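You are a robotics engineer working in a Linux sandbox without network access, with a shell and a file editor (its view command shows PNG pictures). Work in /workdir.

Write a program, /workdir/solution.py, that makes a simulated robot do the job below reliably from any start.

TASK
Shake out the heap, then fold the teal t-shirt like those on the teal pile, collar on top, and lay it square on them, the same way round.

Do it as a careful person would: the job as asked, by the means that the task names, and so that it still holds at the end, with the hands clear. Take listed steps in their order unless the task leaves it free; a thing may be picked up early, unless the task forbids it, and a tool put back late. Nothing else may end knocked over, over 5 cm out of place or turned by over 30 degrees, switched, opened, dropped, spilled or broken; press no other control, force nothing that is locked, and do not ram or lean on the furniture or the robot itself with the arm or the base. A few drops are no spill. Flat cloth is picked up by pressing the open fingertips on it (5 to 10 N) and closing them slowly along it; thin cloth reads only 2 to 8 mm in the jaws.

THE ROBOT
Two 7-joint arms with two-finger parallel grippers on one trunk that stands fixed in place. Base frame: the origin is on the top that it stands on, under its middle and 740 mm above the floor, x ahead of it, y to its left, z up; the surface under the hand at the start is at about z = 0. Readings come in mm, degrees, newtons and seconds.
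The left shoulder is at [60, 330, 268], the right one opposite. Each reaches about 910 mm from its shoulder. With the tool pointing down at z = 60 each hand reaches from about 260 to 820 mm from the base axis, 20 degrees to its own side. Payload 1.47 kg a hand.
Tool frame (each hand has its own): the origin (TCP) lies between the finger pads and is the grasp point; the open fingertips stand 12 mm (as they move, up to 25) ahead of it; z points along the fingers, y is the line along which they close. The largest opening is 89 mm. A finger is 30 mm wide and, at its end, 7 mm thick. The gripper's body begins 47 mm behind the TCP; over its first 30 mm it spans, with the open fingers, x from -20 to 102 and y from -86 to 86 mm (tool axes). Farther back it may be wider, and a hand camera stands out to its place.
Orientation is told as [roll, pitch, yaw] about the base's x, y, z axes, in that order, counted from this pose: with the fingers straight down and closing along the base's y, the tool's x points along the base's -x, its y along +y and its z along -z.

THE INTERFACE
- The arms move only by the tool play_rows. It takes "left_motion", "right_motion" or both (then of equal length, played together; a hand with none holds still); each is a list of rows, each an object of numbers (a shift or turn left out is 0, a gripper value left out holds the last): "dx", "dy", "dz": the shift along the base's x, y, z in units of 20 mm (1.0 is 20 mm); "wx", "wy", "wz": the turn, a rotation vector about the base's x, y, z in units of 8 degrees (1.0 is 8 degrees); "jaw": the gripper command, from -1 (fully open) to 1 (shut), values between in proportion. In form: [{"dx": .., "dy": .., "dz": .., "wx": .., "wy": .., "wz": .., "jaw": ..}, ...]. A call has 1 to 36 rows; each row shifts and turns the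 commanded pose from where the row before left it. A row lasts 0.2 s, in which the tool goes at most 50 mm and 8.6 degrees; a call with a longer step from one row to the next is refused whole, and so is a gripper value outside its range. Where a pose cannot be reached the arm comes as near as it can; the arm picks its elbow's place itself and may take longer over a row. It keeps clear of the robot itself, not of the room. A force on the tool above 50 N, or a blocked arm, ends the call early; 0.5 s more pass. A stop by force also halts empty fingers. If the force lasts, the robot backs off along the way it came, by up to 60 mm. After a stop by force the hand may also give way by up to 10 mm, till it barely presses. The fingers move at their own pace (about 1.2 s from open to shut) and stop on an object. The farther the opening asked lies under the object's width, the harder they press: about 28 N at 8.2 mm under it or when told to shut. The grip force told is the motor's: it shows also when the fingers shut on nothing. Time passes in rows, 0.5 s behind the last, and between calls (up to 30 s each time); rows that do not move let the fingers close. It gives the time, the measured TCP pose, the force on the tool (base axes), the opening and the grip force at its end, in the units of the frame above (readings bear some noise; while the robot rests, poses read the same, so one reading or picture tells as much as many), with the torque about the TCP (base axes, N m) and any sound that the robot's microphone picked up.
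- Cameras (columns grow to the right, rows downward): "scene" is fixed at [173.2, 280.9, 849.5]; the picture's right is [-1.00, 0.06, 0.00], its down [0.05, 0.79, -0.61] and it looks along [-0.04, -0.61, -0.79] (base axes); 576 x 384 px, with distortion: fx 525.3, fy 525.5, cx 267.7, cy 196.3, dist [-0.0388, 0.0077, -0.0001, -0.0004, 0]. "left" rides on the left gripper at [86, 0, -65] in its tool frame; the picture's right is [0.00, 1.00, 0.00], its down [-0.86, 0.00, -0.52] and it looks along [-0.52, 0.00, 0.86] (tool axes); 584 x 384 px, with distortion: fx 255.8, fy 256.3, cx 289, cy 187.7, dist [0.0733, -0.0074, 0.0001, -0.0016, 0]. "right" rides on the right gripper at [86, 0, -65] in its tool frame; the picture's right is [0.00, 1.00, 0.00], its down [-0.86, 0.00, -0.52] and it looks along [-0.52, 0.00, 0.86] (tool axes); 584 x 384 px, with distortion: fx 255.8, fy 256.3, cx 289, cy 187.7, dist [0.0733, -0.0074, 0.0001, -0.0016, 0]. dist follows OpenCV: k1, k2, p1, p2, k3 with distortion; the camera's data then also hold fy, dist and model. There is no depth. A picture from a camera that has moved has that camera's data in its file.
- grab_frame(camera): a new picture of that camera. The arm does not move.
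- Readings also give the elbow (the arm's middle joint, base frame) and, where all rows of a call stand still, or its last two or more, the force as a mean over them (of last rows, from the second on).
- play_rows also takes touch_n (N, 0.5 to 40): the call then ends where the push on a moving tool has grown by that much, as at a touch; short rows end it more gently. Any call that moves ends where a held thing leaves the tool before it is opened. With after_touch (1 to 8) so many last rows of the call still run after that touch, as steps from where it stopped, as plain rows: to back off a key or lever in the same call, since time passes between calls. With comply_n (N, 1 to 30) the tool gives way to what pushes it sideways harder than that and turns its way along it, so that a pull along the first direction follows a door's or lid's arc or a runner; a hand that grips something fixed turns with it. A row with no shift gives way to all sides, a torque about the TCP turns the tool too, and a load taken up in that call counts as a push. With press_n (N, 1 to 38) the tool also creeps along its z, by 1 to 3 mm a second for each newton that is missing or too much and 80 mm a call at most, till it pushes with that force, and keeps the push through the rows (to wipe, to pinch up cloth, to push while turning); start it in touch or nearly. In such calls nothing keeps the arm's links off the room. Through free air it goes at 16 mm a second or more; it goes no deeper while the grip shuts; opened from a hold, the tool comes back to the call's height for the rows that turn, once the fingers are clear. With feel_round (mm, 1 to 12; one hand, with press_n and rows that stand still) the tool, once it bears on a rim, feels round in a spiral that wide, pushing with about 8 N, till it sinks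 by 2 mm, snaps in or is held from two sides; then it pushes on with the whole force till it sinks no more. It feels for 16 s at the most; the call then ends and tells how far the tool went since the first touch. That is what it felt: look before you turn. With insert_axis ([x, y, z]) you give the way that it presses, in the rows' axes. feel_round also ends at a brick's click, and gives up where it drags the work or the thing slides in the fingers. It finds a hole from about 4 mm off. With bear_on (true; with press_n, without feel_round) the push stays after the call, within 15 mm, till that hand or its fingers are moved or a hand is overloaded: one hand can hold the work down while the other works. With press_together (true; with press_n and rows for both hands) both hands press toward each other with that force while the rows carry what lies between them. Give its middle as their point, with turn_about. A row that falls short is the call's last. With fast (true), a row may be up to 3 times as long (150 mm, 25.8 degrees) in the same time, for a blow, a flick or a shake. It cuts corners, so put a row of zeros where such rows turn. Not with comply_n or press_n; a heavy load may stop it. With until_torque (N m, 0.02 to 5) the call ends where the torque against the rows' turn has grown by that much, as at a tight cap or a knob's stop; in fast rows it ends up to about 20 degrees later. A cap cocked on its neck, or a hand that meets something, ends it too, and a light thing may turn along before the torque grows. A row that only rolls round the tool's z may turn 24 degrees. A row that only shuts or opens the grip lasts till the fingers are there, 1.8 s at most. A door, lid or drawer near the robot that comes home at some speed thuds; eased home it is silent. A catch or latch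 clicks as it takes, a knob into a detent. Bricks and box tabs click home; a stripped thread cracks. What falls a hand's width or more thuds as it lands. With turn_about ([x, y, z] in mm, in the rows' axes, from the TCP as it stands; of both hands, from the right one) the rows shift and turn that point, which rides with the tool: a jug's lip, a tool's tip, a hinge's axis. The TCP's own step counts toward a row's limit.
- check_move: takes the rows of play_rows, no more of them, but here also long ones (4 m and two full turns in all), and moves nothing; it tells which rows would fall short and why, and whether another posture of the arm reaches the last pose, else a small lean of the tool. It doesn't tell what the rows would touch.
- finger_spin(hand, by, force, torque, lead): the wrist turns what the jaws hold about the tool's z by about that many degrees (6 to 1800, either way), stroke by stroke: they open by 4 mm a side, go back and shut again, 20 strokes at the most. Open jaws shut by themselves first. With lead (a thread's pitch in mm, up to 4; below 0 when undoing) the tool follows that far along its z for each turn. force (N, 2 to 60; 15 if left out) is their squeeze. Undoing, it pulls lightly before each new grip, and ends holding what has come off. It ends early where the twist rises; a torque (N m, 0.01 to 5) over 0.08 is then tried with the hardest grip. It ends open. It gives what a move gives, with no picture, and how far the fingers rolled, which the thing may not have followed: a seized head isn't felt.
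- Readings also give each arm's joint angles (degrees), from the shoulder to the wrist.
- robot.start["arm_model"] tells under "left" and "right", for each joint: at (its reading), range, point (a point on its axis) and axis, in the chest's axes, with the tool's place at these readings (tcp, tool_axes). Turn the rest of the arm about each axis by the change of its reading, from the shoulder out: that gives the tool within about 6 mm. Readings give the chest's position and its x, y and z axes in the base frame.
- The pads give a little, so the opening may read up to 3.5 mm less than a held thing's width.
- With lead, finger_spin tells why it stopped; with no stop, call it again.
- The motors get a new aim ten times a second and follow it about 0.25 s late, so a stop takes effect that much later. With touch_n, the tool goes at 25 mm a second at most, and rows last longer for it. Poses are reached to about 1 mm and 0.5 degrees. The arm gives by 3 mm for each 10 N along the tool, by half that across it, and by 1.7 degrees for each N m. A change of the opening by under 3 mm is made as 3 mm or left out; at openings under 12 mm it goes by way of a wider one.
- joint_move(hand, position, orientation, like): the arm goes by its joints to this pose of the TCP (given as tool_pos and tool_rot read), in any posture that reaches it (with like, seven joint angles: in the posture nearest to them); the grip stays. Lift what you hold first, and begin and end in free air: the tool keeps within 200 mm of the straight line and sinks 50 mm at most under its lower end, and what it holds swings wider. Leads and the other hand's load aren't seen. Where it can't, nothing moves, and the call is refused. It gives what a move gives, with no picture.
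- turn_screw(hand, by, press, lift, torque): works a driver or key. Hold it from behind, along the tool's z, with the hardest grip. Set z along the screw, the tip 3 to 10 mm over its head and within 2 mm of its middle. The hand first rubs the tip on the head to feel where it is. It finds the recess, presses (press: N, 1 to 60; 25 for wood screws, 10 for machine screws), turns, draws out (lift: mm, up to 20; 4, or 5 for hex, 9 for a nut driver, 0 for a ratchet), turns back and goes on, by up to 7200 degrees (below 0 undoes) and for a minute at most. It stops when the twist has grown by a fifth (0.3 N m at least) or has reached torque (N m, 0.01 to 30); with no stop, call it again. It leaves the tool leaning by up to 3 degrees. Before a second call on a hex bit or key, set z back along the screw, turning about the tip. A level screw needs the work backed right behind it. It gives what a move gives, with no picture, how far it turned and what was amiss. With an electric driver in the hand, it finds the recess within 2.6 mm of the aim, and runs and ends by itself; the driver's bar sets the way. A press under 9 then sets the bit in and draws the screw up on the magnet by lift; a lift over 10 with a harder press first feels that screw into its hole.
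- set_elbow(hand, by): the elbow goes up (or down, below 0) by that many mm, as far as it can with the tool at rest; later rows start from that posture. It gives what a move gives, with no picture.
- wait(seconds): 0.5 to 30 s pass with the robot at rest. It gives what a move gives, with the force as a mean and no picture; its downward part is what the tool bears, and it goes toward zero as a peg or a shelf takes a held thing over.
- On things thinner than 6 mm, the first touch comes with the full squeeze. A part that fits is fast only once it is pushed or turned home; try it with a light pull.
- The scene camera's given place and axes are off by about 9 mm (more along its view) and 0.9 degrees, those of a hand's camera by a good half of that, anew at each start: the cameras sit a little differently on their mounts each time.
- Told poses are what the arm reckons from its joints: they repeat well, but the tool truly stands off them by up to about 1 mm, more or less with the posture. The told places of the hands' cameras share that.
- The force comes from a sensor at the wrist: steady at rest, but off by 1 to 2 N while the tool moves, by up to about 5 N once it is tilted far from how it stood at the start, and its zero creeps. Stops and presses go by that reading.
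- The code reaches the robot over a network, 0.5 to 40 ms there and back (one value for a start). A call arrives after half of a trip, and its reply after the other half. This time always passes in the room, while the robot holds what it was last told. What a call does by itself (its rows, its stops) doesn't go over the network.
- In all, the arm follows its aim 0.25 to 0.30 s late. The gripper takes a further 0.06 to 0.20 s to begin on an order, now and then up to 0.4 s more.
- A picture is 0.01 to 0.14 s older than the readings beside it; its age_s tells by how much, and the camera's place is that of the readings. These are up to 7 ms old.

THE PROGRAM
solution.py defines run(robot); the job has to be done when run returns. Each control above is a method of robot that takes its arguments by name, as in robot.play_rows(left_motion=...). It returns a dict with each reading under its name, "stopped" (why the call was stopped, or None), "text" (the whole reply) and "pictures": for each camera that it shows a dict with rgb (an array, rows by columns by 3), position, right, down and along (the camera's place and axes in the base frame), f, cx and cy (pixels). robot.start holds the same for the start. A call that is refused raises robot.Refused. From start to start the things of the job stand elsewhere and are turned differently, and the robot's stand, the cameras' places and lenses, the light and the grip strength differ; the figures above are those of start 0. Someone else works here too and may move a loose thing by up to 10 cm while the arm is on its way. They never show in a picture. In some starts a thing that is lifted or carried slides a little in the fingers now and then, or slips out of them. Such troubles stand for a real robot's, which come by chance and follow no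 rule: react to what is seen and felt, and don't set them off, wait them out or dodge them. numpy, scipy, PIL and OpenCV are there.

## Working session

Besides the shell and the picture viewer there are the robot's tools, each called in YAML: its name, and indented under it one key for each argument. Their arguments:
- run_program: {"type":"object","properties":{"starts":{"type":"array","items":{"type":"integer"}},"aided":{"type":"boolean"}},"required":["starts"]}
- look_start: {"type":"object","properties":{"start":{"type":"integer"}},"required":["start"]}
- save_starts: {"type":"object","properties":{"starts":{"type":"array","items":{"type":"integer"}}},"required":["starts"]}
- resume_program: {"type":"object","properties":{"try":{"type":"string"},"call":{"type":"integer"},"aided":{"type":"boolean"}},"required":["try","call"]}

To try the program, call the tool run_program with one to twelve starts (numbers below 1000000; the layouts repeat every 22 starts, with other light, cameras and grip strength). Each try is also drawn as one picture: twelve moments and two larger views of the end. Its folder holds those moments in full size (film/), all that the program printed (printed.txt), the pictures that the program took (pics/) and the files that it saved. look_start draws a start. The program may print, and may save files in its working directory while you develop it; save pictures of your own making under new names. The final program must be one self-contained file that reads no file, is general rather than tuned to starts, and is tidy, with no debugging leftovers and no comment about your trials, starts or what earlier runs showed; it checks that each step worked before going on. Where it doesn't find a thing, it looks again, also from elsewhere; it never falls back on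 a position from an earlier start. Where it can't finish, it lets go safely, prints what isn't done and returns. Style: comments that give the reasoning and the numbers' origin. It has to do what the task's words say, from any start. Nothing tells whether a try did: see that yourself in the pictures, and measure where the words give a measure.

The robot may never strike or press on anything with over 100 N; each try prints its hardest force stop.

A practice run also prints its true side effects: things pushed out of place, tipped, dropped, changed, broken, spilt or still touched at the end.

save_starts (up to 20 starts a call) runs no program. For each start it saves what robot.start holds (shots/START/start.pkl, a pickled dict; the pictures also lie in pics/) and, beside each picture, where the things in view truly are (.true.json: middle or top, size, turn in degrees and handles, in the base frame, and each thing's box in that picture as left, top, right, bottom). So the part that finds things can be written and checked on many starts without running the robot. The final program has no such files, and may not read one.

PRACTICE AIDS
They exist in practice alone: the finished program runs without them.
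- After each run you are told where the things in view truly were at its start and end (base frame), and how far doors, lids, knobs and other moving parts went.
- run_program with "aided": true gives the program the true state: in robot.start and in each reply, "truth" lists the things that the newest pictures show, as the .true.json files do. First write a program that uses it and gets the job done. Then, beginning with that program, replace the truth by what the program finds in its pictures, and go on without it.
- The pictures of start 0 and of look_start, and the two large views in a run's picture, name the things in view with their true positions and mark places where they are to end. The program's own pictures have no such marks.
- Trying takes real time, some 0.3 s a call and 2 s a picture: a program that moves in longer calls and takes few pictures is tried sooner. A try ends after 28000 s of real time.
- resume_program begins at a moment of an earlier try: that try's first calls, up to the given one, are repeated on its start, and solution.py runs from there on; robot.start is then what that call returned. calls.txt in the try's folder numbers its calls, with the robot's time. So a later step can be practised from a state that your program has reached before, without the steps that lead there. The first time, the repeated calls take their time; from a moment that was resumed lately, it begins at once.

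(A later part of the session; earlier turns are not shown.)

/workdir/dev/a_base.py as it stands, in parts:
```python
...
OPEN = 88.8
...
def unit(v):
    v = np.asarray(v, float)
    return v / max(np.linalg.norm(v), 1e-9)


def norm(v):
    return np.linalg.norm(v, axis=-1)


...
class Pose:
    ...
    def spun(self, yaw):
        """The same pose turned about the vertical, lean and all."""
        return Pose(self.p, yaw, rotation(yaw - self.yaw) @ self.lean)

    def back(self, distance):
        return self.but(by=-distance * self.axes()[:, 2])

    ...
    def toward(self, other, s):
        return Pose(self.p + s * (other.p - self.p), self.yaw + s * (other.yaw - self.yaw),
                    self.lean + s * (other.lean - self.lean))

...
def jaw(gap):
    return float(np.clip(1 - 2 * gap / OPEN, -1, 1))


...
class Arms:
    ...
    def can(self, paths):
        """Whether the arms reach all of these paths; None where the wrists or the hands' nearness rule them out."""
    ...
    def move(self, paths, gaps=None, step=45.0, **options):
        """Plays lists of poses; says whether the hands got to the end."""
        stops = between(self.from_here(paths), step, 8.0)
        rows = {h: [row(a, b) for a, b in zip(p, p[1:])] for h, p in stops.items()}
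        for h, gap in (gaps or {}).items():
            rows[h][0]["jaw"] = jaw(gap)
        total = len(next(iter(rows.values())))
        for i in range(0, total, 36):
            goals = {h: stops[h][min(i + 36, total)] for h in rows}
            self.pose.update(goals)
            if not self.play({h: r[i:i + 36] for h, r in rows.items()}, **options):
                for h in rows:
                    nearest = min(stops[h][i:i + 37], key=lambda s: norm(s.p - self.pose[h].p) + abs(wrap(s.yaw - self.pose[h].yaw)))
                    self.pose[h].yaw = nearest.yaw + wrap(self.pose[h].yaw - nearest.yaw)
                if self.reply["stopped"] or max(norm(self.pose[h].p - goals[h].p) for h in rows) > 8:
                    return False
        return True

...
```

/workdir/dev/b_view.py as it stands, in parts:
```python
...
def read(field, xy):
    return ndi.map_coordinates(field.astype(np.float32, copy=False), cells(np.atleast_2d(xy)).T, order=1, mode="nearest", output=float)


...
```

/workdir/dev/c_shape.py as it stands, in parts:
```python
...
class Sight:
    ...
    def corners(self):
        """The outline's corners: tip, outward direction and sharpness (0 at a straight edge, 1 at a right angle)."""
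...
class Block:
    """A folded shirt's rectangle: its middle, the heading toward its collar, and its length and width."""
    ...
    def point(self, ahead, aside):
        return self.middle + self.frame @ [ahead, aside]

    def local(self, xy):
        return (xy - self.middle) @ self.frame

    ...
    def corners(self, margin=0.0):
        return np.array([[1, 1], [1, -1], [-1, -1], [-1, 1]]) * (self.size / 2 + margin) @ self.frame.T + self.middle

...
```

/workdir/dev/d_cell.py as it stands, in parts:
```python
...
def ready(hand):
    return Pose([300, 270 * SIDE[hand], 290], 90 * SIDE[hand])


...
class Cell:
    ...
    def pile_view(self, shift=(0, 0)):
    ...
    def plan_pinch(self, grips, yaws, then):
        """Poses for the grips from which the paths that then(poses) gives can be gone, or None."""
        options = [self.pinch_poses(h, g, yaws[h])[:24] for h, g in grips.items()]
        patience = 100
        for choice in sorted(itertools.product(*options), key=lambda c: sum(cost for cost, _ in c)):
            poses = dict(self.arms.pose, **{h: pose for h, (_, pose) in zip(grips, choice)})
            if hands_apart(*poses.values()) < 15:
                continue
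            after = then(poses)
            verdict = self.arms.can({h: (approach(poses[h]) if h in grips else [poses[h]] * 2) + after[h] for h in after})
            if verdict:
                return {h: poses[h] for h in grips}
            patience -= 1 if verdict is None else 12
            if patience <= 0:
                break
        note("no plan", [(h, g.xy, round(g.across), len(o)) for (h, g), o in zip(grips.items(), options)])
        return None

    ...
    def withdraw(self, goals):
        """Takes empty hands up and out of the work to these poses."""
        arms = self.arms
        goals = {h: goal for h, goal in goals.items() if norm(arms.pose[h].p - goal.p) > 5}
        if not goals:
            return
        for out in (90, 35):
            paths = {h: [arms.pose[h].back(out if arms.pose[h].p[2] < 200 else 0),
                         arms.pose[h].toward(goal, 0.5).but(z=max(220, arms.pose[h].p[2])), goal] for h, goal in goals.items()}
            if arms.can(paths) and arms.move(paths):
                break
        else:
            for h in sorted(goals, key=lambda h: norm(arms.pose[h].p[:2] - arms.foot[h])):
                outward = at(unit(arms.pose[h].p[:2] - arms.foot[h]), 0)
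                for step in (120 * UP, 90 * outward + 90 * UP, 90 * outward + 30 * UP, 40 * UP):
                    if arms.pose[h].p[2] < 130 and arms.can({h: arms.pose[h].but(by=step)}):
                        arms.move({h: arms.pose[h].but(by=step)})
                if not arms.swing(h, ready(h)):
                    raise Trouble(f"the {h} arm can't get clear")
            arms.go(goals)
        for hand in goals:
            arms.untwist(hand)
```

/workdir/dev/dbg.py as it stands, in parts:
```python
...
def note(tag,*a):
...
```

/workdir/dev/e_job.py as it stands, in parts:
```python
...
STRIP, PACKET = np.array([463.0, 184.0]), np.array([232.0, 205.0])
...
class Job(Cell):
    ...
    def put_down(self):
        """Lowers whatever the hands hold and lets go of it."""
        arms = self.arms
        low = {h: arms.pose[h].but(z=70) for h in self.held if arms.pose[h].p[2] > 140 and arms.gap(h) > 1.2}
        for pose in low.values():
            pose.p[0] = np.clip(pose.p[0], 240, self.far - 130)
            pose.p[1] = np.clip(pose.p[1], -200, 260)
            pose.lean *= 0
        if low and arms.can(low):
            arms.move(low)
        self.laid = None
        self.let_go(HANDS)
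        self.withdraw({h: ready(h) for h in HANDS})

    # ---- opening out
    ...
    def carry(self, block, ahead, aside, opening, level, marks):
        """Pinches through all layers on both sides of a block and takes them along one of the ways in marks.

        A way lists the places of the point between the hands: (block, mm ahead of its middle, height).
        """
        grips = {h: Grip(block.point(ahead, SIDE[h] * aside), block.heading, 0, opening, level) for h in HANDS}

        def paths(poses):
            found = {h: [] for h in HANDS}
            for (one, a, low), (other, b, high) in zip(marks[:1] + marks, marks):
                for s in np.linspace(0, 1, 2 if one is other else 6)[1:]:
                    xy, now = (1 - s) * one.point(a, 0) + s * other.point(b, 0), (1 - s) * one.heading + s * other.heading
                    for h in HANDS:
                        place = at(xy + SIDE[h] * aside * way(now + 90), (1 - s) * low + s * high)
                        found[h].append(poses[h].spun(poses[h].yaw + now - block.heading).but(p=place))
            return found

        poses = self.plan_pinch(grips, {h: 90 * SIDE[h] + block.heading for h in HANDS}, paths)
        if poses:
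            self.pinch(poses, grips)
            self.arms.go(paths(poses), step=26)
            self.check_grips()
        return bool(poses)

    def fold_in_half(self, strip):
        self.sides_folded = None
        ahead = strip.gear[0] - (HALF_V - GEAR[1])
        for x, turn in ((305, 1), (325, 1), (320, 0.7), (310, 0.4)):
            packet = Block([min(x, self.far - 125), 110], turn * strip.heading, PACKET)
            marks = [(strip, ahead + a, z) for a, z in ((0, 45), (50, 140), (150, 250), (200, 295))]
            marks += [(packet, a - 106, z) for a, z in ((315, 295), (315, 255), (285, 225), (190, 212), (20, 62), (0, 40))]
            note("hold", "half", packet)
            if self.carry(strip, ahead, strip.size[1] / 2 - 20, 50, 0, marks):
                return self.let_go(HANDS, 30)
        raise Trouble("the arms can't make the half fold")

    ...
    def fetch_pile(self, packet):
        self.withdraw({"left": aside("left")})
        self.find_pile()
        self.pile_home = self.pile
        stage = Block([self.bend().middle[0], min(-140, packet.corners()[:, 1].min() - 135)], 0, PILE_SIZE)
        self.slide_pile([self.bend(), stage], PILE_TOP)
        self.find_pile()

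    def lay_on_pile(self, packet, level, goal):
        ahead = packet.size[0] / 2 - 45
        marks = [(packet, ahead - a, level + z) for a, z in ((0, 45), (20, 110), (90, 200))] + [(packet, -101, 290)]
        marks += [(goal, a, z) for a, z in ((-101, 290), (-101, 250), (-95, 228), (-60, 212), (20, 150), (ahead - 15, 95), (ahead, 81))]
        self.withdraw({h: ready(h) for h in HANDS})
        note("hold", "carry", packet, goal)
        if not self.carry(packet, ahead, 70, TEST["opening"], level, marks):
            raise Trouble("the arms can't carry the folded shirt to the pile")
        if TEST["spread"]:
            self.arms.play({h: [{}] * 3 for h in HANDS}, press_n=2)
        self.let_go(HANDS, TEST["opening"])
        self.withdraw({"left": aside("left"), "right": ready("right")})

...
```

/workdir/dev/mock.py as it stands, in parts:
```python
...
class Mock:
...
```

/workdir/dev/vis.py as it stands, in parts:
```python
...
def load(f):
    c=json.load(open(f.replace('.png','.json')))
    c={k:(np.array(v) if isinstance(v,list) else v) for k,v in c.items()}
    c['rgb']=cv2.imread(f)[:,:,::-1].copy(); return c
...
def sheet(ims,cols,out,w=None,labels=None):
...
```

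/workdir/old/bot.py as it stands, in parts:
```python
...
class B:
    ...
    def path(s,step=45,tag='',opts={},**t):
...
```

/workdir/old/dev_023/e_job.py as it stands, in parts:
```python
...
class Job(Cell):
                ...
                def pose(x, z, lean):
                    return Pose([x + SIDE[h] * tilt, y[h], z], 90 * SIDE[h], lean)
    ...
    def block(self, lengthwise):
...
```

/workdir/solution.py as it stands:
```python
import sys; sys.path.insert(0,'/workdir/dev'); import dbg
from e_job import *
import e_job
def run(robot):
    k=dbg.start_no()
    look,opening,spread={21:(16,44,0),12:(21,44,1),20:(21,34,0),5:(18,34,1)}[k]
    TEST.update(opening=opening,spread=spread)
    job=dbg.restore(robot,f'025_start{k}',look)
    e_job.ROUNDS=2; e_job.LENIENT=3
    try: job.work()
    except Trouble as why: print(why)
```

```bash
cd /workdir/dev; python - <<'E'
s=open('a_base.py').read()
s=s.replace('''            rows[h][0]["jaw"] = jaw(gap)
''','''            rows[h][:3][-1]["jaw"] = jaw(gap)
''')
open('a_base.py','w').write(s)
s=open('d_cell.py').read()
s=s.replace("if arms.can(paths) and arms.move(paths):","if arms.can(paths) and arms.move(paths, dict.fromkeys(goals, OPEN)):")
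open('d_cell.py','w').write(s)
E
mkdir -p /tmp/m_start21; cd /tmp/m_start21; cat > /workdir/dev/t_mock2.py <<'E'
import sys,os,traceback
d='/tmp/m_start'+sys.argv[1]; os.makedirs(d,exist_ok=True); os.chdir(d); sys.path.insert(0,'/workdir/dev'); sys.path.insert(0,'/workdir')
import dbg,mock,solution
dbg.start_no=lambda:int(sys.argv[1])
r='/workdir/runs/'
R=mock.Mock(int(sys.argv[1])%22,[r+a+'.pkl' for a in sys.argv[2:]]); solution.run(R); print(R.r['clock'])
E
python /workdir/dev/t_mock2.py 21 025_start21/v016 025_start21/v017 025_start21/v018 025_start21/v017 2>&1 | tail; grep -v '^    ' /tmp/m_start21/log.txt | cut -c1-170
```

```text
the shirt didn't come to lie folded on the pile
51.0
look 16 c1 [[256, -245, 2], [349, -223, 2], [264, 151, 14], [348, 93, 1]] neck [297.0, 226.0, 2.0] 0.47
# block <[307.  -7.] 88.9 [467. 181.]> fill 0.96 out 13 gear [93.7 27. ] [18 21 92 41 46 82]
# lie area 80 print 3032.0
# hold half <[305. 110.] 88.9 [232. 205.]>
# pinch {'left': <[237.  10.  31.] 179 [-0.  0.]>, 'right': <[378.   7.  34.] -181 [-12.   0.]>}
[2|3.5|c3] play 15 {}
[2|4.8|c4] play 4 {'press_n': 5}
[2|12.6|c5] play 36 {}
[2|16.0|c6] play 14 {}
[2|16.8|c7] play 1 {}
# can: hands too near
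# can: hands too near
# can: hands too near
# can: hands too near
# can: hands too near
# can: hands too near
[2|16.8|c8] swing [ 14. -47.   0. 145.   0.  82. -76.]
[2|18.0|c10] play 3 {}
[2|18.0|c11] swing [ 14. -47.  -0. 145.  -0.  82. -76.]
[2|19.8|c12] play 6 {}
[2|19.8|c13] swing [ 14. -47.  -0. 145.  -0.  82. -76.]
look 17 c14 [[451, 47, 9], [407, -155, 16], [376, -27, 15], [368, -110, 12]] neck [430.0, -33.0, 6.0] 0.28
# block <[326. -44.] -4.9 [227. 226.]> fill 0.94 out 8 gear [-38.   13.6] [ 43 140  61  64  27  21]
# lie area 47 print 3484.0
[2|22.0|c16] play 8 {}
[2|27.8|c17] play 26 {}
look 18 c18 [[451, 47, 9], [407, -155, 16], [376, -27, 15], [368, -110, 12]] neck [430.0, -33.0, 6.0] 0.28
# pile <[ 286. -467.] 22.0 [218. 198.]> fill 0.95 out 8 gear [-40.8  21.8] 0.85
[2|32.4|c19] play 20 {}
[2|34.5|c20] play 8 {'press_n': 11}
[2|38.4|c21] play 17 {}
[2|39.7|c22] play 4 {}
[2|42.6|c23] play 12 {}
look 19 c24 [[451, 47, 9], [407, -155, 16], [376, -27, 15], [368, -110, 12]] neck [430.0, -33.0, 6.0] 0.28
[2|43.8|c25] play 3 {}
look 20 c26 [[451, 47, 9], [407, -155, 16], [376, -27, 15], [368, -110, 12]] neck [430.0, -33.0, 6.0] 0.28
[3|44.7|c27] play 2 {}
look 21 c28 [[451, 47, 9], [407, -155, 16], [376, -27, 15], [368, -110, 12]] neck [430.0, -33.0, 6.0] 0.28
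# trouble the pile isn't seen
[3|45.5|c29] play 1 {}
[3|51.0|c31] play 25 {}
[3|51.0|c32] swing [ 14. -47.  -0. 145.  -0.  82. -76.]
```

```bash
cd /workdir/dev; python - <<'E'
s=open('d_cell.py').read()
old=s[s.index("        for out in (90, 35):"):s.index("            if arms.can(paths) and arms.move(paths, dict")]
new='''        between_hands = arms.pose["left"].p - arms.pose["right"].p
        apart = unit(between_hands) * max(0, 250 - norm(between_hands)) / 2
        for out in (90, 35):
            raised = {h: arms.pose[h].back(out if arms.pose[h].p[2] < 200 else 0) for h in goals}
            clear = {h: raised[h].but(by=SIDE[h] * apart) for h in goals}
            paths = {h: [raised[h], clear[h], clear[h].toward(goal, 0.5).but(z=max(220, arms.pose[h].p[2])), goal]
                     for h, goal in goals.items()}
'''
s=s.replace(old,new)
open('d_cell.py','w').write(s)
s=open('t_mock2.py').read()
s=s.replace("r='/workdir/runs/'","""r='/workdir/runs/'
if os.environ.get('BLIND'):
    import e_job,c_shape
    e_job.Job.find_pile=lambda s:(s.pile_view(),None)[1]
""")
open('t_mock2.py','w').write(s)
E
BLIND=1 python /workdir/dev/t_mock2.py 21 025_start21/v016 025_start21/v017 025_start21/v018 025_start21/v017 2>&1 | tail; grep -v '^    ' /tmp/m_start21/log.txt | cut -c1-170
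```

```text
93.8
look 16 c1 [[256, -245, 2], [349, -223, 2], [264, 151, 14], [348, 93, 1]] neck [297.0, 226.0, 2.0] 0.47
# block <[307.  -7.] 88.9 [467. 181.]> fill 0.96 out 13 gear [93.7 27. ] [18 21 92 41 46 82]
# lie area 80 print 3032.0
# hold half <[305. 110.] 88.9 [232. 205.]>
# pinch {'left': <[237.  10.  31.] 179 [-0.  0.]>, 'right': <[378.   7.  34.] -181 [-12.   0.]>}
[1|3.5|c3] play 15 {}
[1|4.8|c4] play 4 {'press_n': 5}
[1|12.6|c5] play 36 {}
[1|16.0|c6] play 14 {}
[1|16.8|c7] play 1 {}
[1|21.2|c9] play 19 {}
[1|21.2|c10] swing [ 14. -47.  -0. 145.  -0.  82. -76.]
look 17 c11 [[451, 47, 9], [407, -155, 16], [376, -27, 15], [368, -110, 12]] neck [430.0, -33.0, 6.0] 0.28
# block <[326. -44.] -4.9 [227. 226.]> fill 0.94 out 8 gear [-38.   13.6] [ 43 140  61  64  27  21]
# lie area 47 print 3484.0
[2|23.6|c13] play 9 {}
[2|29.4|c14] play 26 {}
look 18 c15 [[451, 47, 9], [407, -155, 16], [376, -27, 15], [368, -110, 12]] neck [430.0, -33.0, 6.0] 0.28
[2|33.9|c16] play 20 {}
[2|36.0|c17] play 8 {'press_n': 11}
[2|39.9|c18] play 17 {}
[2|41.2|c19] play 4 {}
[2|44.1|c20] play 12 {}
look 19 c21 [[451, 47, 9], [407, -155, 16], [376, -27, 15], [368, -110, 12]] neck [430.0, -33.0, 6.0] 0.28
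[2|49.9|c23] play 26 {}
[2|49.9|c24] swing [ 14. -47.  -0. 145.  -0.  82. -76.]
# hold carry <[326. -44.] -4.9 [227. 226.]> fill 0.94 out 8 gear [-38.   13.6] <[ 300. -301.] 0.0 [222. 197.]>
# pinch {'left': <[401.  20.  31.] 85 [0. 0.]>, 'right': <[ 389. -120.   34.] -275 [ 1. 12.]>}
[2|55.8|c26] play 27 {}
[2|57.1|c27] play 4 {'press_n': 5}
[2|64.8|c28] play 36 {}
[2|66.5|c29] play 6 {}
[2|67.2|c30] play 1 {}
[2|73.3|c32] play 28 {}
[2|73.3|c33] swing [ 14. -47.  -0. 145.  -0.  82. -76.]
[2|79.0|c34] play 26 {}
look 20 c35 [[451, 47, 9], [407, -155, 16], [376, -27, 15], [368, -110, 12]] neck [430.0, -33.0, 6.0] 0.28
look 21 c36 [[451, 47, 9], [407, -155, 16], [376, -27, 15], [368, -110, 12]] neck [430.0, -33.0, 6.0] 0.28
# union <[305. -31.] -3.0 [211. 209.]> fill 0.94 out 8 gear [-34.   16.4]
# on pile <[310. -27.] -2.0 [227. 226.]> <[ 300. -301.] 0.0 [222. 197.]> [  9.9 273.9] -1.96
[2|83.0|c37] play 17 {}
[2|85.1|c38] play 8 {'press_n': 11}
[2|89.0|c39] play 17 {}
[2|90.3|c40] play 4 {}
[2|93.8|c41] play 15 {}
look 22 c42 [[451, 47, 9], [407, -155, 16], [376, -27, 15], [368, -110, 12]] neck [430.0, -33.0, 6.0] 0.28
look 23 c43 [[451, 47, 9], [407, -155, 16], [376, -27, 15], [368, -110, 12]] neck [430.0, -33.0, 6.0] 0.28
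# union <[305. -31.] -3.0 [211. 209.]> fill 0.94 out 8 gear [-34.   16.4]
# on pile <[311. -15.] 14.1 [227. 226.]> <[ 286. -467.] 20.0 [220. 197.]> [177.7 416.1] -5.9 <[ 286. -467.] 20.0 [220. 197.]> fill 0.99 out 5 gear [-42.8  19.7]
```

resume_program:
  try: "025_start21"
  call: 89
  aided: true

```text
start 21: the program ran to its end; ended at 185 s after 72 calls; force stops 0; side effects: bed towel was pushed out of place; picture: runs/028_start21/film.png
truly, at the start (base frame, mm): teal t-shirt middle [202.0, -41.0, 36.0], its own corners (two of the hem, then the upper outer ends) [[277.0, -45.0, 2.0], [190.0, -62.0, 20.0], [186.0, 60.0, 1.0], [256.0, -118.0, 1.0]], the middle of its top edge [109.0, 7.0, 3.0], 17% lying open; towel middle [437.0, 72.0, 27.0], its own corners [[377.0, 72.0, 1.0], [439.0, 2.0, 19.0], [374.0, 50.0, 50.0], [443.0, 195.0, 1.0]], 22% lying open; folded teal t-shirt middle [287.0, -464.0, 31.0], turned -69.0 degrees; folded teal t-shirt middle [295.0, -453.0, 10.0], turned -72.0 degrees; winder leaflet middle [635.0, -143.0, 133.0], turned -90.0 degrees; box leaflet middle [635.0, 307.0, 133.0], turned -90.0 degrees
truly, at the end (base frame, mm): teal t-shirt middle [311.0, 16.0, 9.0], its own corners (two of the hem, then the upper outer ends) [[256.0, -245.0, 2.0], [349.0, -223.0, 2.0], [264.0, 151.0, 14.0], [348.0, 93.0, 1.0]], the middle of its top edge [297.0, 226.0, 2.0], 47% lying open; folded teal t-shirt middle [287.0, -464.0, 31.0], turned -69.0 degrees; towel middle [383.0, 447.0, 19.0], its own corners [[336.0, 523.0, 17.0], [367.0, 374.0, 1.0], [345.0, 427.0, 45.0], [413.0, 570.0, 1.0]], 25% lying open; folded teal t-shirt middle [295.0, -453.0, 10.0], turned -72.0 degrees; box leaflet middle [635.0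, 307.0, 133.0], turned -90.0 degrees; winder leaflet middle [635.0, -143.0, 133.0], turned -90.0 degrees
the shirt didn't come to lie folded on the pile
```

```bash
ls -lt --time-style=full-iso /workdir/runs | head -4
```

```text
total 416
drwxr-xr-x 4 agent agent 4096 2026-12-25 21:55:07.550808428 +0000 028_start21
drwxr-xr-x 4 agent agent 4096 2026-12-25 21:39:07.194851556 +0000 027_start22
drwxr-xr-x 4 agent agent 4096 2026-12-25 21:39:04.334851685 +0000 027_start0
```

```bash
cd /workdir; grep -v '^    ' runs/028_start21/log.txt | cut -c1-190 | head -60; ls -l --time-style=full-iso solution.py; nproc
```

```text
look 16 c2 [[256, -245, 2], [349, -223, 2], [264, 151, 14], [348, 93, 1]] neck [297.0, 226.0, 2.0] 0.47
# block <[306.  -7.] 89.8 [464. 181.]> fill 0.96 out 13 gear [94.2 24.1] [ 7 21 94 37 49 69]
# lie area 80 print 3056.0
# hold half <[305. 110.] 89.8 [232. 205.]>
# can: right hand would fall short: row 8, 9, 10, 11, 12, 13, 14 (row 8: the arm is stretched; short by 10.0 mm and 0.0 degrees; another posture of the arm r
# can: wrist
# can: right hand would fall short: row 7, 8, 9, 10, 11, 12, 13, 14, 15 (row 7: the arm is stretched; short by 15.0 mm and 0.0 degrees; another posture of th
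# can: wrist
# can: right hand would fall short: row 8, 9, 10, 11, 12, 13, 14 (row 8: the arm is stretched; short by 10.0 mm and 0.0 degrees; another posture of the arm r
# can: wrist
# can: right hand would fall short: row 7, 8, 9, 10, 11, 12, 13, 14, 15 (row 7: the arm is stretched; short by 40.0 mm and 0.0 degrees; another posture of th
# can: wrist
# can: right hand would fall short: row 7, 8, 9, 10, 11, 12, 13, 14, 15 (row 7: the arm is stretched; short by 15.0 mm and 0.0 degrees; another posture of th
# can: right hand would fall short: row 7, 8, 9, 10, 11, 12, 13, 14, 15 (row 7: the arm is stretched; short by 15.0 mm and 0.0 degrees; another posture of th
# can: wrist
# can: wrist
# can: right hand would fall short: row 7, 8, 9, 10, 11, 12, 13, 14, 15 (row 7: the arm is stretched; short by 40.0 mm and 0.0 degrees; another posture of th
# can: right hand would fall short: row 7, 8, 9, 10, 11, 12, 13, 14, 15 (row 7: the arm is stretched; short by 40.0 mm and 0.0 degrees; another posture of th
# no plan [('left', array([235.4,   9.6]), 90, 10), ('right', array([376.1,   9.1]), 90, 14)]
# hold half <[325. 110.] 89.8 [232. 205.]>
# can: right hand would fall short: row 8, 9, 10, 11, 12, 13, 14 (row 8: the arm is stretched; short by 11.0 mm and 0.0 degrees; another posture of the arm r
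# can: wrist
# can: right hand would fall short: row 7, 8, 9, 10, 11, 12, 13, 14, 15 (row 7: the arm is stretched; short by 15.0 mm and 0.0 degrees; another posture of th
# can: wrist
# can: right hand would fall short: row 8, 9, 10, 11, 12, 13, 14 (row 8: the arm is stretched; short by 11.0 mm and 0.0 degrees; another posture of the arm r
# can: wrist
# can: right hand would fall short: row 7, 8, 9, 10, 11, 12, 13, 14, 15 (row 7: the arm is stretched; short by 40.0 mm and 0.0 degrees; another posture of th
# can: wrist
# can: right hand would fall short: row 7, 8, 9, 10, 11, 12, 13, 14, 15 (row 7: the arm is stretched; short by 15.0 mm and 0.0 degrees; another posture of th
# can: right hand would fall short: row 7, 8, 9, 10, 11, 12, 13, 14, 15 (row 7: the arm is stretched; short by 15.0 mm and 0.0 degrees; another posture of th
# can: wrist
# can: wrist
# can: right hand would fall short: row 7, 8, 9, 10, 11, 12, 13, 14, 15 (row 7: the arm is stretched; short by 40.0 mm and 0.0 degrees; another posture of th
# can: right hand would fall short: row 7, 8, 9, 10, 11, 12, 13, 14, 15 (row 7: the arm is stretched; short by 40.0 mm and 0.0 degrees; another posture of th
# no plan [('left', array([235.4,   9.6]), 90, 10), ('right', array([376.1,   9.1]), 90, 14)]
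# hold half <[320. 110.] 62.8 [232. 205.]>
# can: right hand would fall short: row 8, 9, 10, 11, 12, 13, 14 (row 8: the arm is stretched; short by 9.0 mm and 2.0 degrees; another posture of the arm re
# can: wrist
# can: right hand would fall short: row 7, 8, 9, 10, 11, 12, 13, 14 (row 7: the arm is stretched; short by 15.0 mm and 0.0 degrees; another posture of the ar
# can: wrist
# can: right hand would fall short: row 8, 9, 10, 11, 12, 13, 14 (row 8: the arm is stretched; short by 9.0 mm and 2.0 degrees; another posture of the arm re
# can: wrist
# can: right hand would fall short: row 7, 8, 9, 10, 11, 12, 13, 14 (row 7: the arm is stretched; short by 40.0 mm and 0.0 degrees; another posture of the ar
# can: wrist
# can: right hand would fall short: row 7, 8, 9, 10, 11, 12, 13, 14 (row 7: the arm is stretched; short by 15.0 mm and 0.0 degrees; another posture of the ar
# can: right hand would fall short: row 7, 8, 9, 10, 11, 12, 13, 14 (row 7: the arm is stretched; short by 15.0 mm and 0.0 degrees; another posture of the ar
# can: wrist
# can: wrist
# can: right hand would fall short: row 7, 8, 9, 10, 11, 12, 13, 14 (row 7: the arm is stretched; short by 40.0 mm and 0.0 degrees; another posture of the ar
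# can: right hand would fall short: row 7, 8, 9, 10, 11, 12, 13, 14 (row 7: the arm is stretched; short by 40.0 mm and 0.0 degrees; another posture of the ar
# no plan [('left', array([235.4,   9.6]), 90, 10), ('right', array([376.1,   9.1]), 90, 14)]
# hold half <[310. 110.] 35.9 [232. 205.]>
# can: right hand would fall short: row 12 (row 12: the arm is stretched; short by 26.0 mm and 10.0 degrees; another posture of the arm reaches the last pose
# can: wrist
# can: right hand would fall short: row 7, 8, 9, 10 (row 7: the arm is stretched; short by 15.0 mm and 0.0 degrees; another posture of the arm reaches the la
# can: wrist
# can: right hand would fall short: row 12 (row 12: the arm is stretched; short by 26.0 mm and 10.0 degrees; another posture of the arm reaches the last pose
# can: wrist
# can: right hand would fall short: row 7, 8, 9, 10 (row 7: the arm is stretched; short by 40.0 mm and 0.0 degrees; another posture of the arm reaches the la
# can: wrist
-rw-r--r-- 1 agent agent 397 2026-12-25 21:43:40.638839276 +0000 solution.py
2
```

```bash
cd /workdir/dev; tail -3 ../runs/028_start21/log.txt | cut -c1-100; python - <<'E'
s=open('e_job.py').read()
a=s.index('        def paths(poses):\n            found'); b=s.index('        poses = self.plan_pinch(grips, {h: 90 * SIDE[h] + block')
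s=s[:a]+'''        places_ = np.array([[*one.point(a, 0), z, one.heading, lean] for one, a, z, lean in marks])
        pieces = [np.linspace(a, b, 2 + int(abs(b[3] - a[3]) / 20))[1:] for a, b in zip(places_, places_[1:])]

        def paths(poses):
            found = {h: [] for h in HANDS}
            for h, (*middle, now, lean) in itertools.product(HANDS, np.vstack([places_[:1]] + pieces)):
                pose = poses[h].spun(poses[h].yaw + now - block.heading)
                found[h].append(pose.but(p=middle + at(SIDE[h] * aside * way(now + 90), 0), lean=pose.lean + lean * way(now)))
            return found

'''+s[b:]
a=s.index('        for x, turn in ((305, 1)'); b=s.index('            note("hold", "half"')
s=s[:a]+'''        for x, y, turn in ((305, 70, 1), (290, 50, 1), (305, 50, 0.5)):
            packet = Block([min(x, self.far - 125), y], turn * strip.heading, PACKET)
            marks = [(strip, ahead + a, z, lean) for a, z, lean in ((0, 45, 0), (50, 140, 8), (150, 250, 18), (200, 295, 25))]
            marks += [(packet, a - 106, z, 25) for a, z in ((305, 290), (305, 250), (275, 222), (180, 208))]
            marks += [(packet, -92, 62, 18), (packet, -112, 40, 15)]
'''+s[b:]
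a=s.index('        marks = [(packet, ahead - a'); b=s.index('        self.withdraw({h: ready(h) for h in HANDS})\n        note("hold", "carry"')
s=s[:a]+'''        marks = [(packet, ahead - a, level + z, 0) for a, z in ((0, 45), (20, 110), (90, 200))] + [(packet, -101, 285, 0)]
        marks += [(goal, a, z, -22) for a, z in ((-93, 285), (-93, 248), (-87, 226), (-52, 210), (28, 148), (ahead - 8, 93), (ahead + 7, 81))]
'''+s[b:]
s=s.replace("min(-140, packet.corners()","min(-170, packet.corners()")
open('e_job.py','w').write(s)
s=open('d_cell.py').read()
s=s.replace("patience -= 1 if verdict is None else 12","patience -= 1 if verdict is None else 20")
open('d_cell.py','w').write(s)
E
BLIND=1 python /workdir/dev/t_mock2.py 21 025_start21/v016 025_start21/v017 025_start21/v018 025_start21/v017 2>&1 | tail; grep -v '^    ' /tmp/m_start21/log.txt | cut -c1-170 | grep '#'
```

```text
[602|185.2|c72] play 10 {}
     l <[300. 271. 291.] 90 [ 0. -0.]> F [-0.6, -0.6, -0.3] gap 88.7 0.0 [18, -47, -3, 145, -2, 82, 
     r <[ 301. -270.  290.] -90 [0. 0.]> F [0.2, 0.2, 0.1] gap 48.1 0.0 [16, -47, -1, 145, -1, 82, -
92.8
# block <[307.  -7.] 88.9 [467. 181.]> fill 0.96 out 13 gear [93.7 27. ] [18 21 92 41 46 82]
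# lie area 80 print 3032.0
# hold half <[305.  70.] 88.9 [232. 205.]>
# pinch {'left': <[237.  10.  31.] 179 [-0.  0.]>, 'right': <[378.   7.  34.] -181 [-12.   0.]>}
# block <[326. -44.] -4.9 [227. 226.]> fill 0.94 out 8 gear [-38.   13.6] [ 43 140  61  64  27  21]
# lie area 47 print 3484.0
# hold carry <[326. -44.] -4.9 [227. 226.]> fill 0.94 out 8 gear [-38.   13.6] <[ 300. -301.] 0.0 [222. 197.]>
# pinch {'left': <[401.  20.  31.] 85 [0. 0.]>, 'right': <[ 389. -120.   34.] -275 [ 1. 12.]>}
# union <[305. -31.] -3.0 [211. 209.]> fill 0.94 out 8 gear [-34.   16.4]
# on pile <[310. -27.] -2.0 [227. 226.]> <[ 300. -301.] 0.0 [222. 197.]> [  9.9 273.9] -1.96
# union <[305. -31.] -3.0 [211. 209.]> fill 0.94 out 8 gear [-34.   16.4]
# on pile <[311. -15.] 14.1 [227. 226.]> <[ 286. -467.] 20.0 [220. 197.]> [177.7 416.1] -5.9 <[ 286. -467.] 20.0 [220. 197.]> fill 0.99 out 5 gear [-42.8  19.7]
```

resume_program:
  try: "025_start21"
  call: 89
  aided: true

```text
start 21: the program ran to its end; ended at 270 s after 44 calls; force stops 0; side effects: bed towel was pushed out of place; picture: runs/029_start21/film.png
truly, at the start (base frame, mm): teal t-shirt middle [202.0, -41.0, 36.0], its own corners (two of the hem, then the upper outer ends) [[277.0, -45.0, 2.0], [190.0, -62.0, 20.0], [186.0, 60.0, 1.0], [256.0, -118.0, 1.0]], the middle of its top edge [109.0, 7.0, 3.0], 17% lying open; towel middle [437.0, 72.0, 27.0], its own corners [[377.0, 72.0, 1.0], [439.0, 2.0, 19.0], [374.0, 50.0, 50.0], [443.0, 195.0, 1.0]], 22% lying open; folded teal t-shirt middle [287.0, -464.0, 31.0], turned -69.0 degrees; folded teal t-shirt middle [295.0, -453.0, 10.0], turned -72.0 degrees; winder leaflet middle [635.0, -143.0, 133.0], turned -90.0 degrees; box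 leaflet middle [635.0, 307.0, 133.0], turned -90.0 degrees
truly, at the end (base frame, mm): teal t-shirt middle [283.0, -323.0, 44.0], its own corners (two of the hem, then the upper outer ends) [[214.0, -315.0, 2.0], [372.0, -366.0, 14.0], [343.0, -317.0, 36.0], [302.0, -383.0, 28.0]], the middle of its top edge [392.0, -340.0, 2.0], 20% lying open; towel middle [383.0, 447.0, 19.0], its own corners [[336.0, 523.0, 17.0], [367.0, 374.0, 1.0], [345.0, 427.0, 45.0], [413.0, 570.0, 1.0]], 25% lying open; folded teal t-shirt middle [301.0, -205.0, 31.0], turned -86.0 degrees; folded teal t-shirt middle [312.0, -198.0, 10.0], turned -89.0 degrees; box leaflet middle [635.0, 307.0, 133.0], turned -90.0 degrees
```

```bash
cd /workdir; d=$(ls -d runs/* | tail -1); grep -v '^    ' $d/log.txt | cut -c1-190 | head -90
```

```text
look 16 c2 [[256, -245, 2], [349, -223, 2], [264, 151, 14], [348, 93, 1]] neck [297.0, 226.0, 2.0] 0.47
# block <[307.  -7.] 88.9 [466. 181.]> fill 0.96 out 13 gear [93.6 27.3] [15 18 95 43 46 83]
# lie area 80 print 3028.0
# hold half <[305.  70.] 88.9 [232. 205.]>
# pinch {'left': <[237.  10.  31.] 179 [-0.  0.]>, 'right': <[378.   7.  34.] -181 [-12.   0.]>}
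[8|175.4|c4] play 15 {}
[28|179.0|c5] play 4 {'press_n': 5}
[77|186.8|c6] play 36 {}
[83|187.6|c7] play 1 {}
[90|188.7|c8] play 1 {}
[98|193.2|c10] play 19 {}
[99|194.6|c11] swing [  6. -38.   0. 106.  32. 106. -74.]
look 17 c12 [[231, 196, 14], [399, 160, 9], [279, 113, 19], [370, 94, 14]] neck [291.0, 169.0, 4.0] 0.27
# block <[296.  65.] 83.3 [233. 214.]> fill 0.94 out 11 gear [-41.2  17.9] [ 5 59 82 58 42 40]
# lie area 46 print 3612.0
[102|197.3|c14] play 9 {}
[103|198.8|c15] swing [ -31.  -30.    0.  117.   18.  103. -118.]
[108|204.6|c16] play 26 {}
look 18 c17 [[231, 196, 14], [399, 160, 9], [279, 113, 19], [370, 94, 14]] neck [291.0, 169.0, 4.0] 0.27
# pile <[ 287. -465.] 17.5 [220. 198.]> fill 0.99 out 6 gear [-44.4  16.6] 0.92
[113|209.2|c18] play 19 {}
[118|211.3|c19] play 8 {'press_n': 11}
[128|217.3|c20] play 27 {}
[130|218.8|c21] play 4 {}
[132|221.8|c22] play 12 {}
look 19 c23 [[231, 196, 14], [399, 160, 9], [279, 113, 19], [370, 94, 14]] neck [291.0, 169.0, 4.0] 0.27
# pile <[ 302. -200.] 0.0 [219. 206.]> fill 0.98 out 13 gear [-45.2  12.7] 0.89
[136|224.1|c25] play 7 {}
[137|225.6|c26] swing [ 14. -47.   0. 145.   0.  82. -76.]
# hold carry <[296.  65.] 83.3 [233. 214.]> fill 0.94 out 11 gear [-41.2  17.9] <[ 302. -200.] 0.0 [219. 206.]> fill 0.98 out 13 gear [-45.2  12.7]
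# pinch {'left': <[235. 144.  31.] 173 [-0.  0.]>, 'right': <[374. 128.  34.] -187 [-12.   1.]>}
[151|230.3|c28] play 16 {}
[184|233.3|c29] play 4 {'press_n': 5}
[259|241.1|c30] play 36 {}
[279|242.9|c31] play 6 {}
[296|244.7|c32] play 1 {}
[307|250.9|c34] play 28 {}
[309|252.2|c35] play 4 {}
look 20 c36 [[240, -328, 14], [363, -292, 43], [341, -179, 51], [333, -268, 58]] neck [374.0, -185.0, 43.0] 0.23
look 21 c37 [[240, -328, 14], [363, -292, 43], [341, -179, 51], [333, -268, 58]] neck [374.0, -185.0, 43.0] 0.23
# union <[ 297. -213.] 1.5 [220. 209.]> fill 0.97 out 11 gear [-21.   28.3]
# on pile <[ 315. -207.] 2.9 [233. 214.]> <[ 297. -208.] -0.1 [219. 206.]> [18.4  0.2] 3.03
[316|256.7|c38] play 17 {}
[339|258.9|c39] play 8 {'press_n': 11}
[392|264.9|c40] play 27 {}
[394|266.2|c41] play 4 {}
[397|269.6|c42] play 14 {}
look 22 c43 [[214, -315, 2], [372, -366, 14], [343, -317, 36], [302, -383, 28]] neck [392.0, -340.0, 2.0] 0.2
look 23 c44 [[214, -315, 2], [372, -366, 14], [343, -317, 36], [302, -383, 28]] neck [392.0, -340.0, 2.0] 0.2
# union <[ 296. -270.] -5.0 [216. 263.]> fill 0.96 out 15 gear [-26.1  10.5]
# on pile <[ 325. -308.] 19.4 [233. 214.]> <[ 265. -465.] 13.5 [220. 198.]> [ 95.  138.7] 5.93 <[ 287. -465.] 17.5 [220. 198.]> fill 0.99 out 6 gear [-44.4  16.6]
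```

View /workdir/runs/029_start21/film.png

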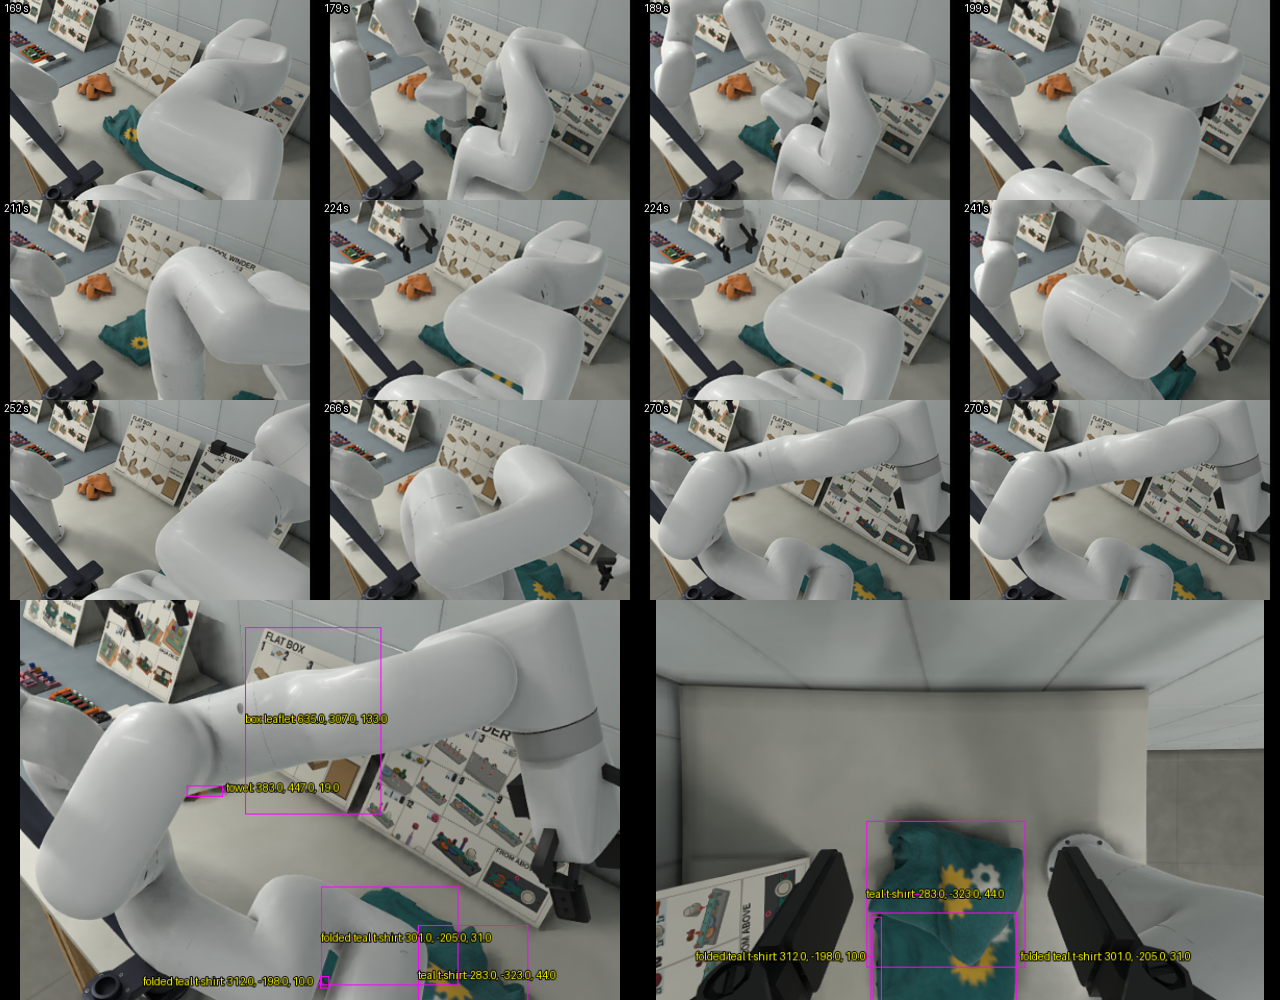

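```bash
cd /workdir; python - <<'E'
import pickle,cv2,numpy as np,sys
sys.path.insert(0,'dev'); import vis
ims=[];lab=[]
for n in (17,19,20,21,22,23):
    p=pickle.load(open(f'runs/029_start21/v{n:03d}.pkl','rb')); im=p[0]['rgb'][:,:576,::-1].astype(float)
    ims.append(np.clip(255*(im/np.percentile(im,92))**.7,0,255).astype(np.uint8)); lab.append(str(n))
vis.sheet(ims,3,'pics/a.png',labels=lab)
E
grep -A2 "c29\]\|c30\]\|c31\]\|c32\]\|c39\]\|c40\]" runs/029_start21/log.txt | cut -c1-130
```

```text
[184|233.3|c29] play 4 {'press_n': 5}
     l <[236. 143.  34.] 173 [ 0. -0.]> F [-0.2, -1.2, 5.1] gap 4.3 27.8 [4, -22, 53, 170, 38, 28, 15]
     r <[378. 131.  37.] -187 [-12.   1.]> F [-1.2, 0.8, 5.8] gap 10.4 25.8 [26, 40, 31, 99, -12, 52, 66]
[259|241.1|c30] play 36 {}
     l <[ 290. -129.  177.] 90 [-22.   0.]> F [-0.1, -0.7, -0.1] gap 4.0 28.6 [18, 26, 44, 100, 1, 72, -29]
     r <[ 290. -273.  177.] -270 [-22.  12.]> F [-0.2, 1.1, 0.0] gap 9.2 23.0 [-18, -26, 18, 148, 19, 81, 79]
[279|242.9|c31] play 6 {}
     l <[ 380. -128.   79.] 90 [-22.   0.]> F [0.2, -0.6, 0.6] gap 4.0 27.9 [22, 44, 36, 88, -7, 69, -34]
     r <[ 380. -272.   79.] -270 [-22.  12.]> F [-2.3, 0.4, 4.2] gap 9.5 23.9 [-19, 4, 21, 138, 13, 60, 84]
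[296|244.7|c32] play 1 {}
     l <[ 380. -128.   79.] 90 [-22.   0.]> F [0.3, -1.0, -0.1] gap 43.9 0.0 [22, 44, 36, 88, -7, 69, -34]
     r <[ 380. -272.   78.] -270 [-23.  12.]> F [-0.2, 0.9, 0.6] gap 43.6 0.0 [-19, 5, 21, 138, 13, 60, 84]
--
[339|258.9|c39] play 8 {'press_n': 11}
     l <[330. 402. 398.] 90 [ -0. -20.]> F [-0.3, -0.2, -0.1] gap 88.7 0.1 [-21, -30, -7, 117, 14, 102, -114]
     r <[ 338. -236.   63.] -180 [ 0. -1.]> F [-2.0, -2.6, 10.7] gap 89.6 1.0 [-15, -18, 38, 164, 20, 32, 5]
[392|264.9|c40] play 27 {}
     l <[330. 402. 398.] 90 [ -0. -20.]> F [-0.3, -0.2, -0.1] gap 88.7 0.0 [-21, -30, -7, 117, 14, 102, -114]
     r <[ 330. -487.   59.] -162 [-0.  1.]> F [0.2, 0.2, 0.0] gap 88.7 0.1 [-35, -10, 5, 160, 3, 30, -50]
```

View /workdir/pics/a.png

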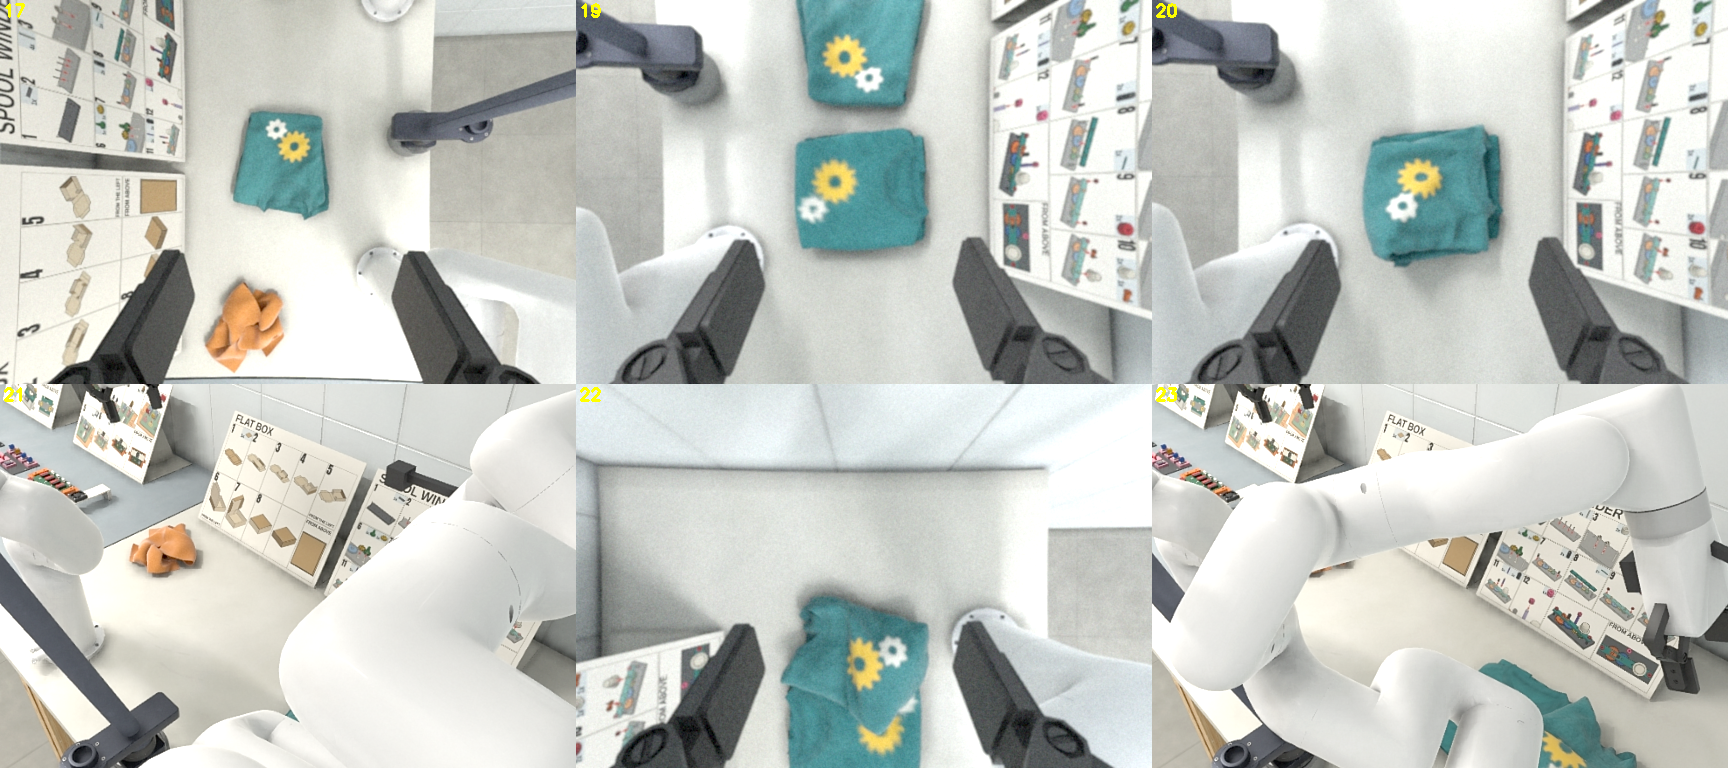

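```bash
cd /workdir; python - <<'E'
import pickle,numpy as np,sys,cv2
sys.path.insert(0,'dev')
from c_shape import *
P=pickle.load(open('dev/piles.pkl','rb'))
for k,(c,h,far,wall) in sorted(P.items(),key=lambda t:t[1][0][0]):
    b=Block(c[:2],h,[244,215]); q=np.abs(b.local(np.array([60,-330.])))-b.size/2
    print(k,np.round(c[:2]),round(h),far,wall,'col gap',round(norm(np.maximum(q,0))-63),'wall gap',round(b.corners()[:,1].min()-wall))
E
python dev/orth.py 029:21:2,1 -c 2 -s 1.5 -x -200,700 -y 100,900 
```

```text
19 [  67. -551.] 5 439 -745 col gap 50 wall gap 76
0 [  84. -526.] 6 489 -695 col gap 27 wall gap 49
2 [  90. -528.] 2 439 -745 col gap 28 wall gap 105
6 [  90. -571.] 10 439 -745 col gap 72 wall gap 47
13 [ 101. -546.] 32 439 -745 col gap 34 wall gap 43
10 [ 109. -548.] -26 439 -745 col gap 6 wall gap 47
16 [ 131. -534.] 5 439 -745 col gap 39 wall gap 93
8 [ 149. -527.] 3 489 -695 col gap 31 wall gap 54
3 [ 172. -565.] 24 539 -845 col gap 90 wall gap 132
4 [ 174. -565.] -27 539 -845 col gap 37 wall gap 129
17 [ 179. -574.] -25 539 -845 col gap 46 wall gap 122
12 [ 214. -569.] 9 539 -845 col gap 90 wall gap 151
15 [ 235. -498.] -3 539 -745 col gap 17 wall gap 133
18 [ 238. -542.] -30 539 -745 col gap 75 wall gap 49
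14 [ 243. -501.] -7 539 -745 col gap 27 wall gap 122
1 [ 247. -537.] -5 489 -695 col gap 53 wall gap 40
9 [ 266. -506.] -8 539 -745 col gap 50 wall gap 116
11 [ 266. -508.] -17 539 -745 col gap 64 wall gap 99
5 [ 280. -420.] 24 539 -645 col gap 14 wall gap 77
7 [ 284. -364.] 5 539 -645 col gap 35 wall gap 163
21 [ 287. -464.] 21 539 -645 col gap 44 wall gap 37
20 [ 294. -419.] -3 539 -645 col gap 53 wall gap 112
```

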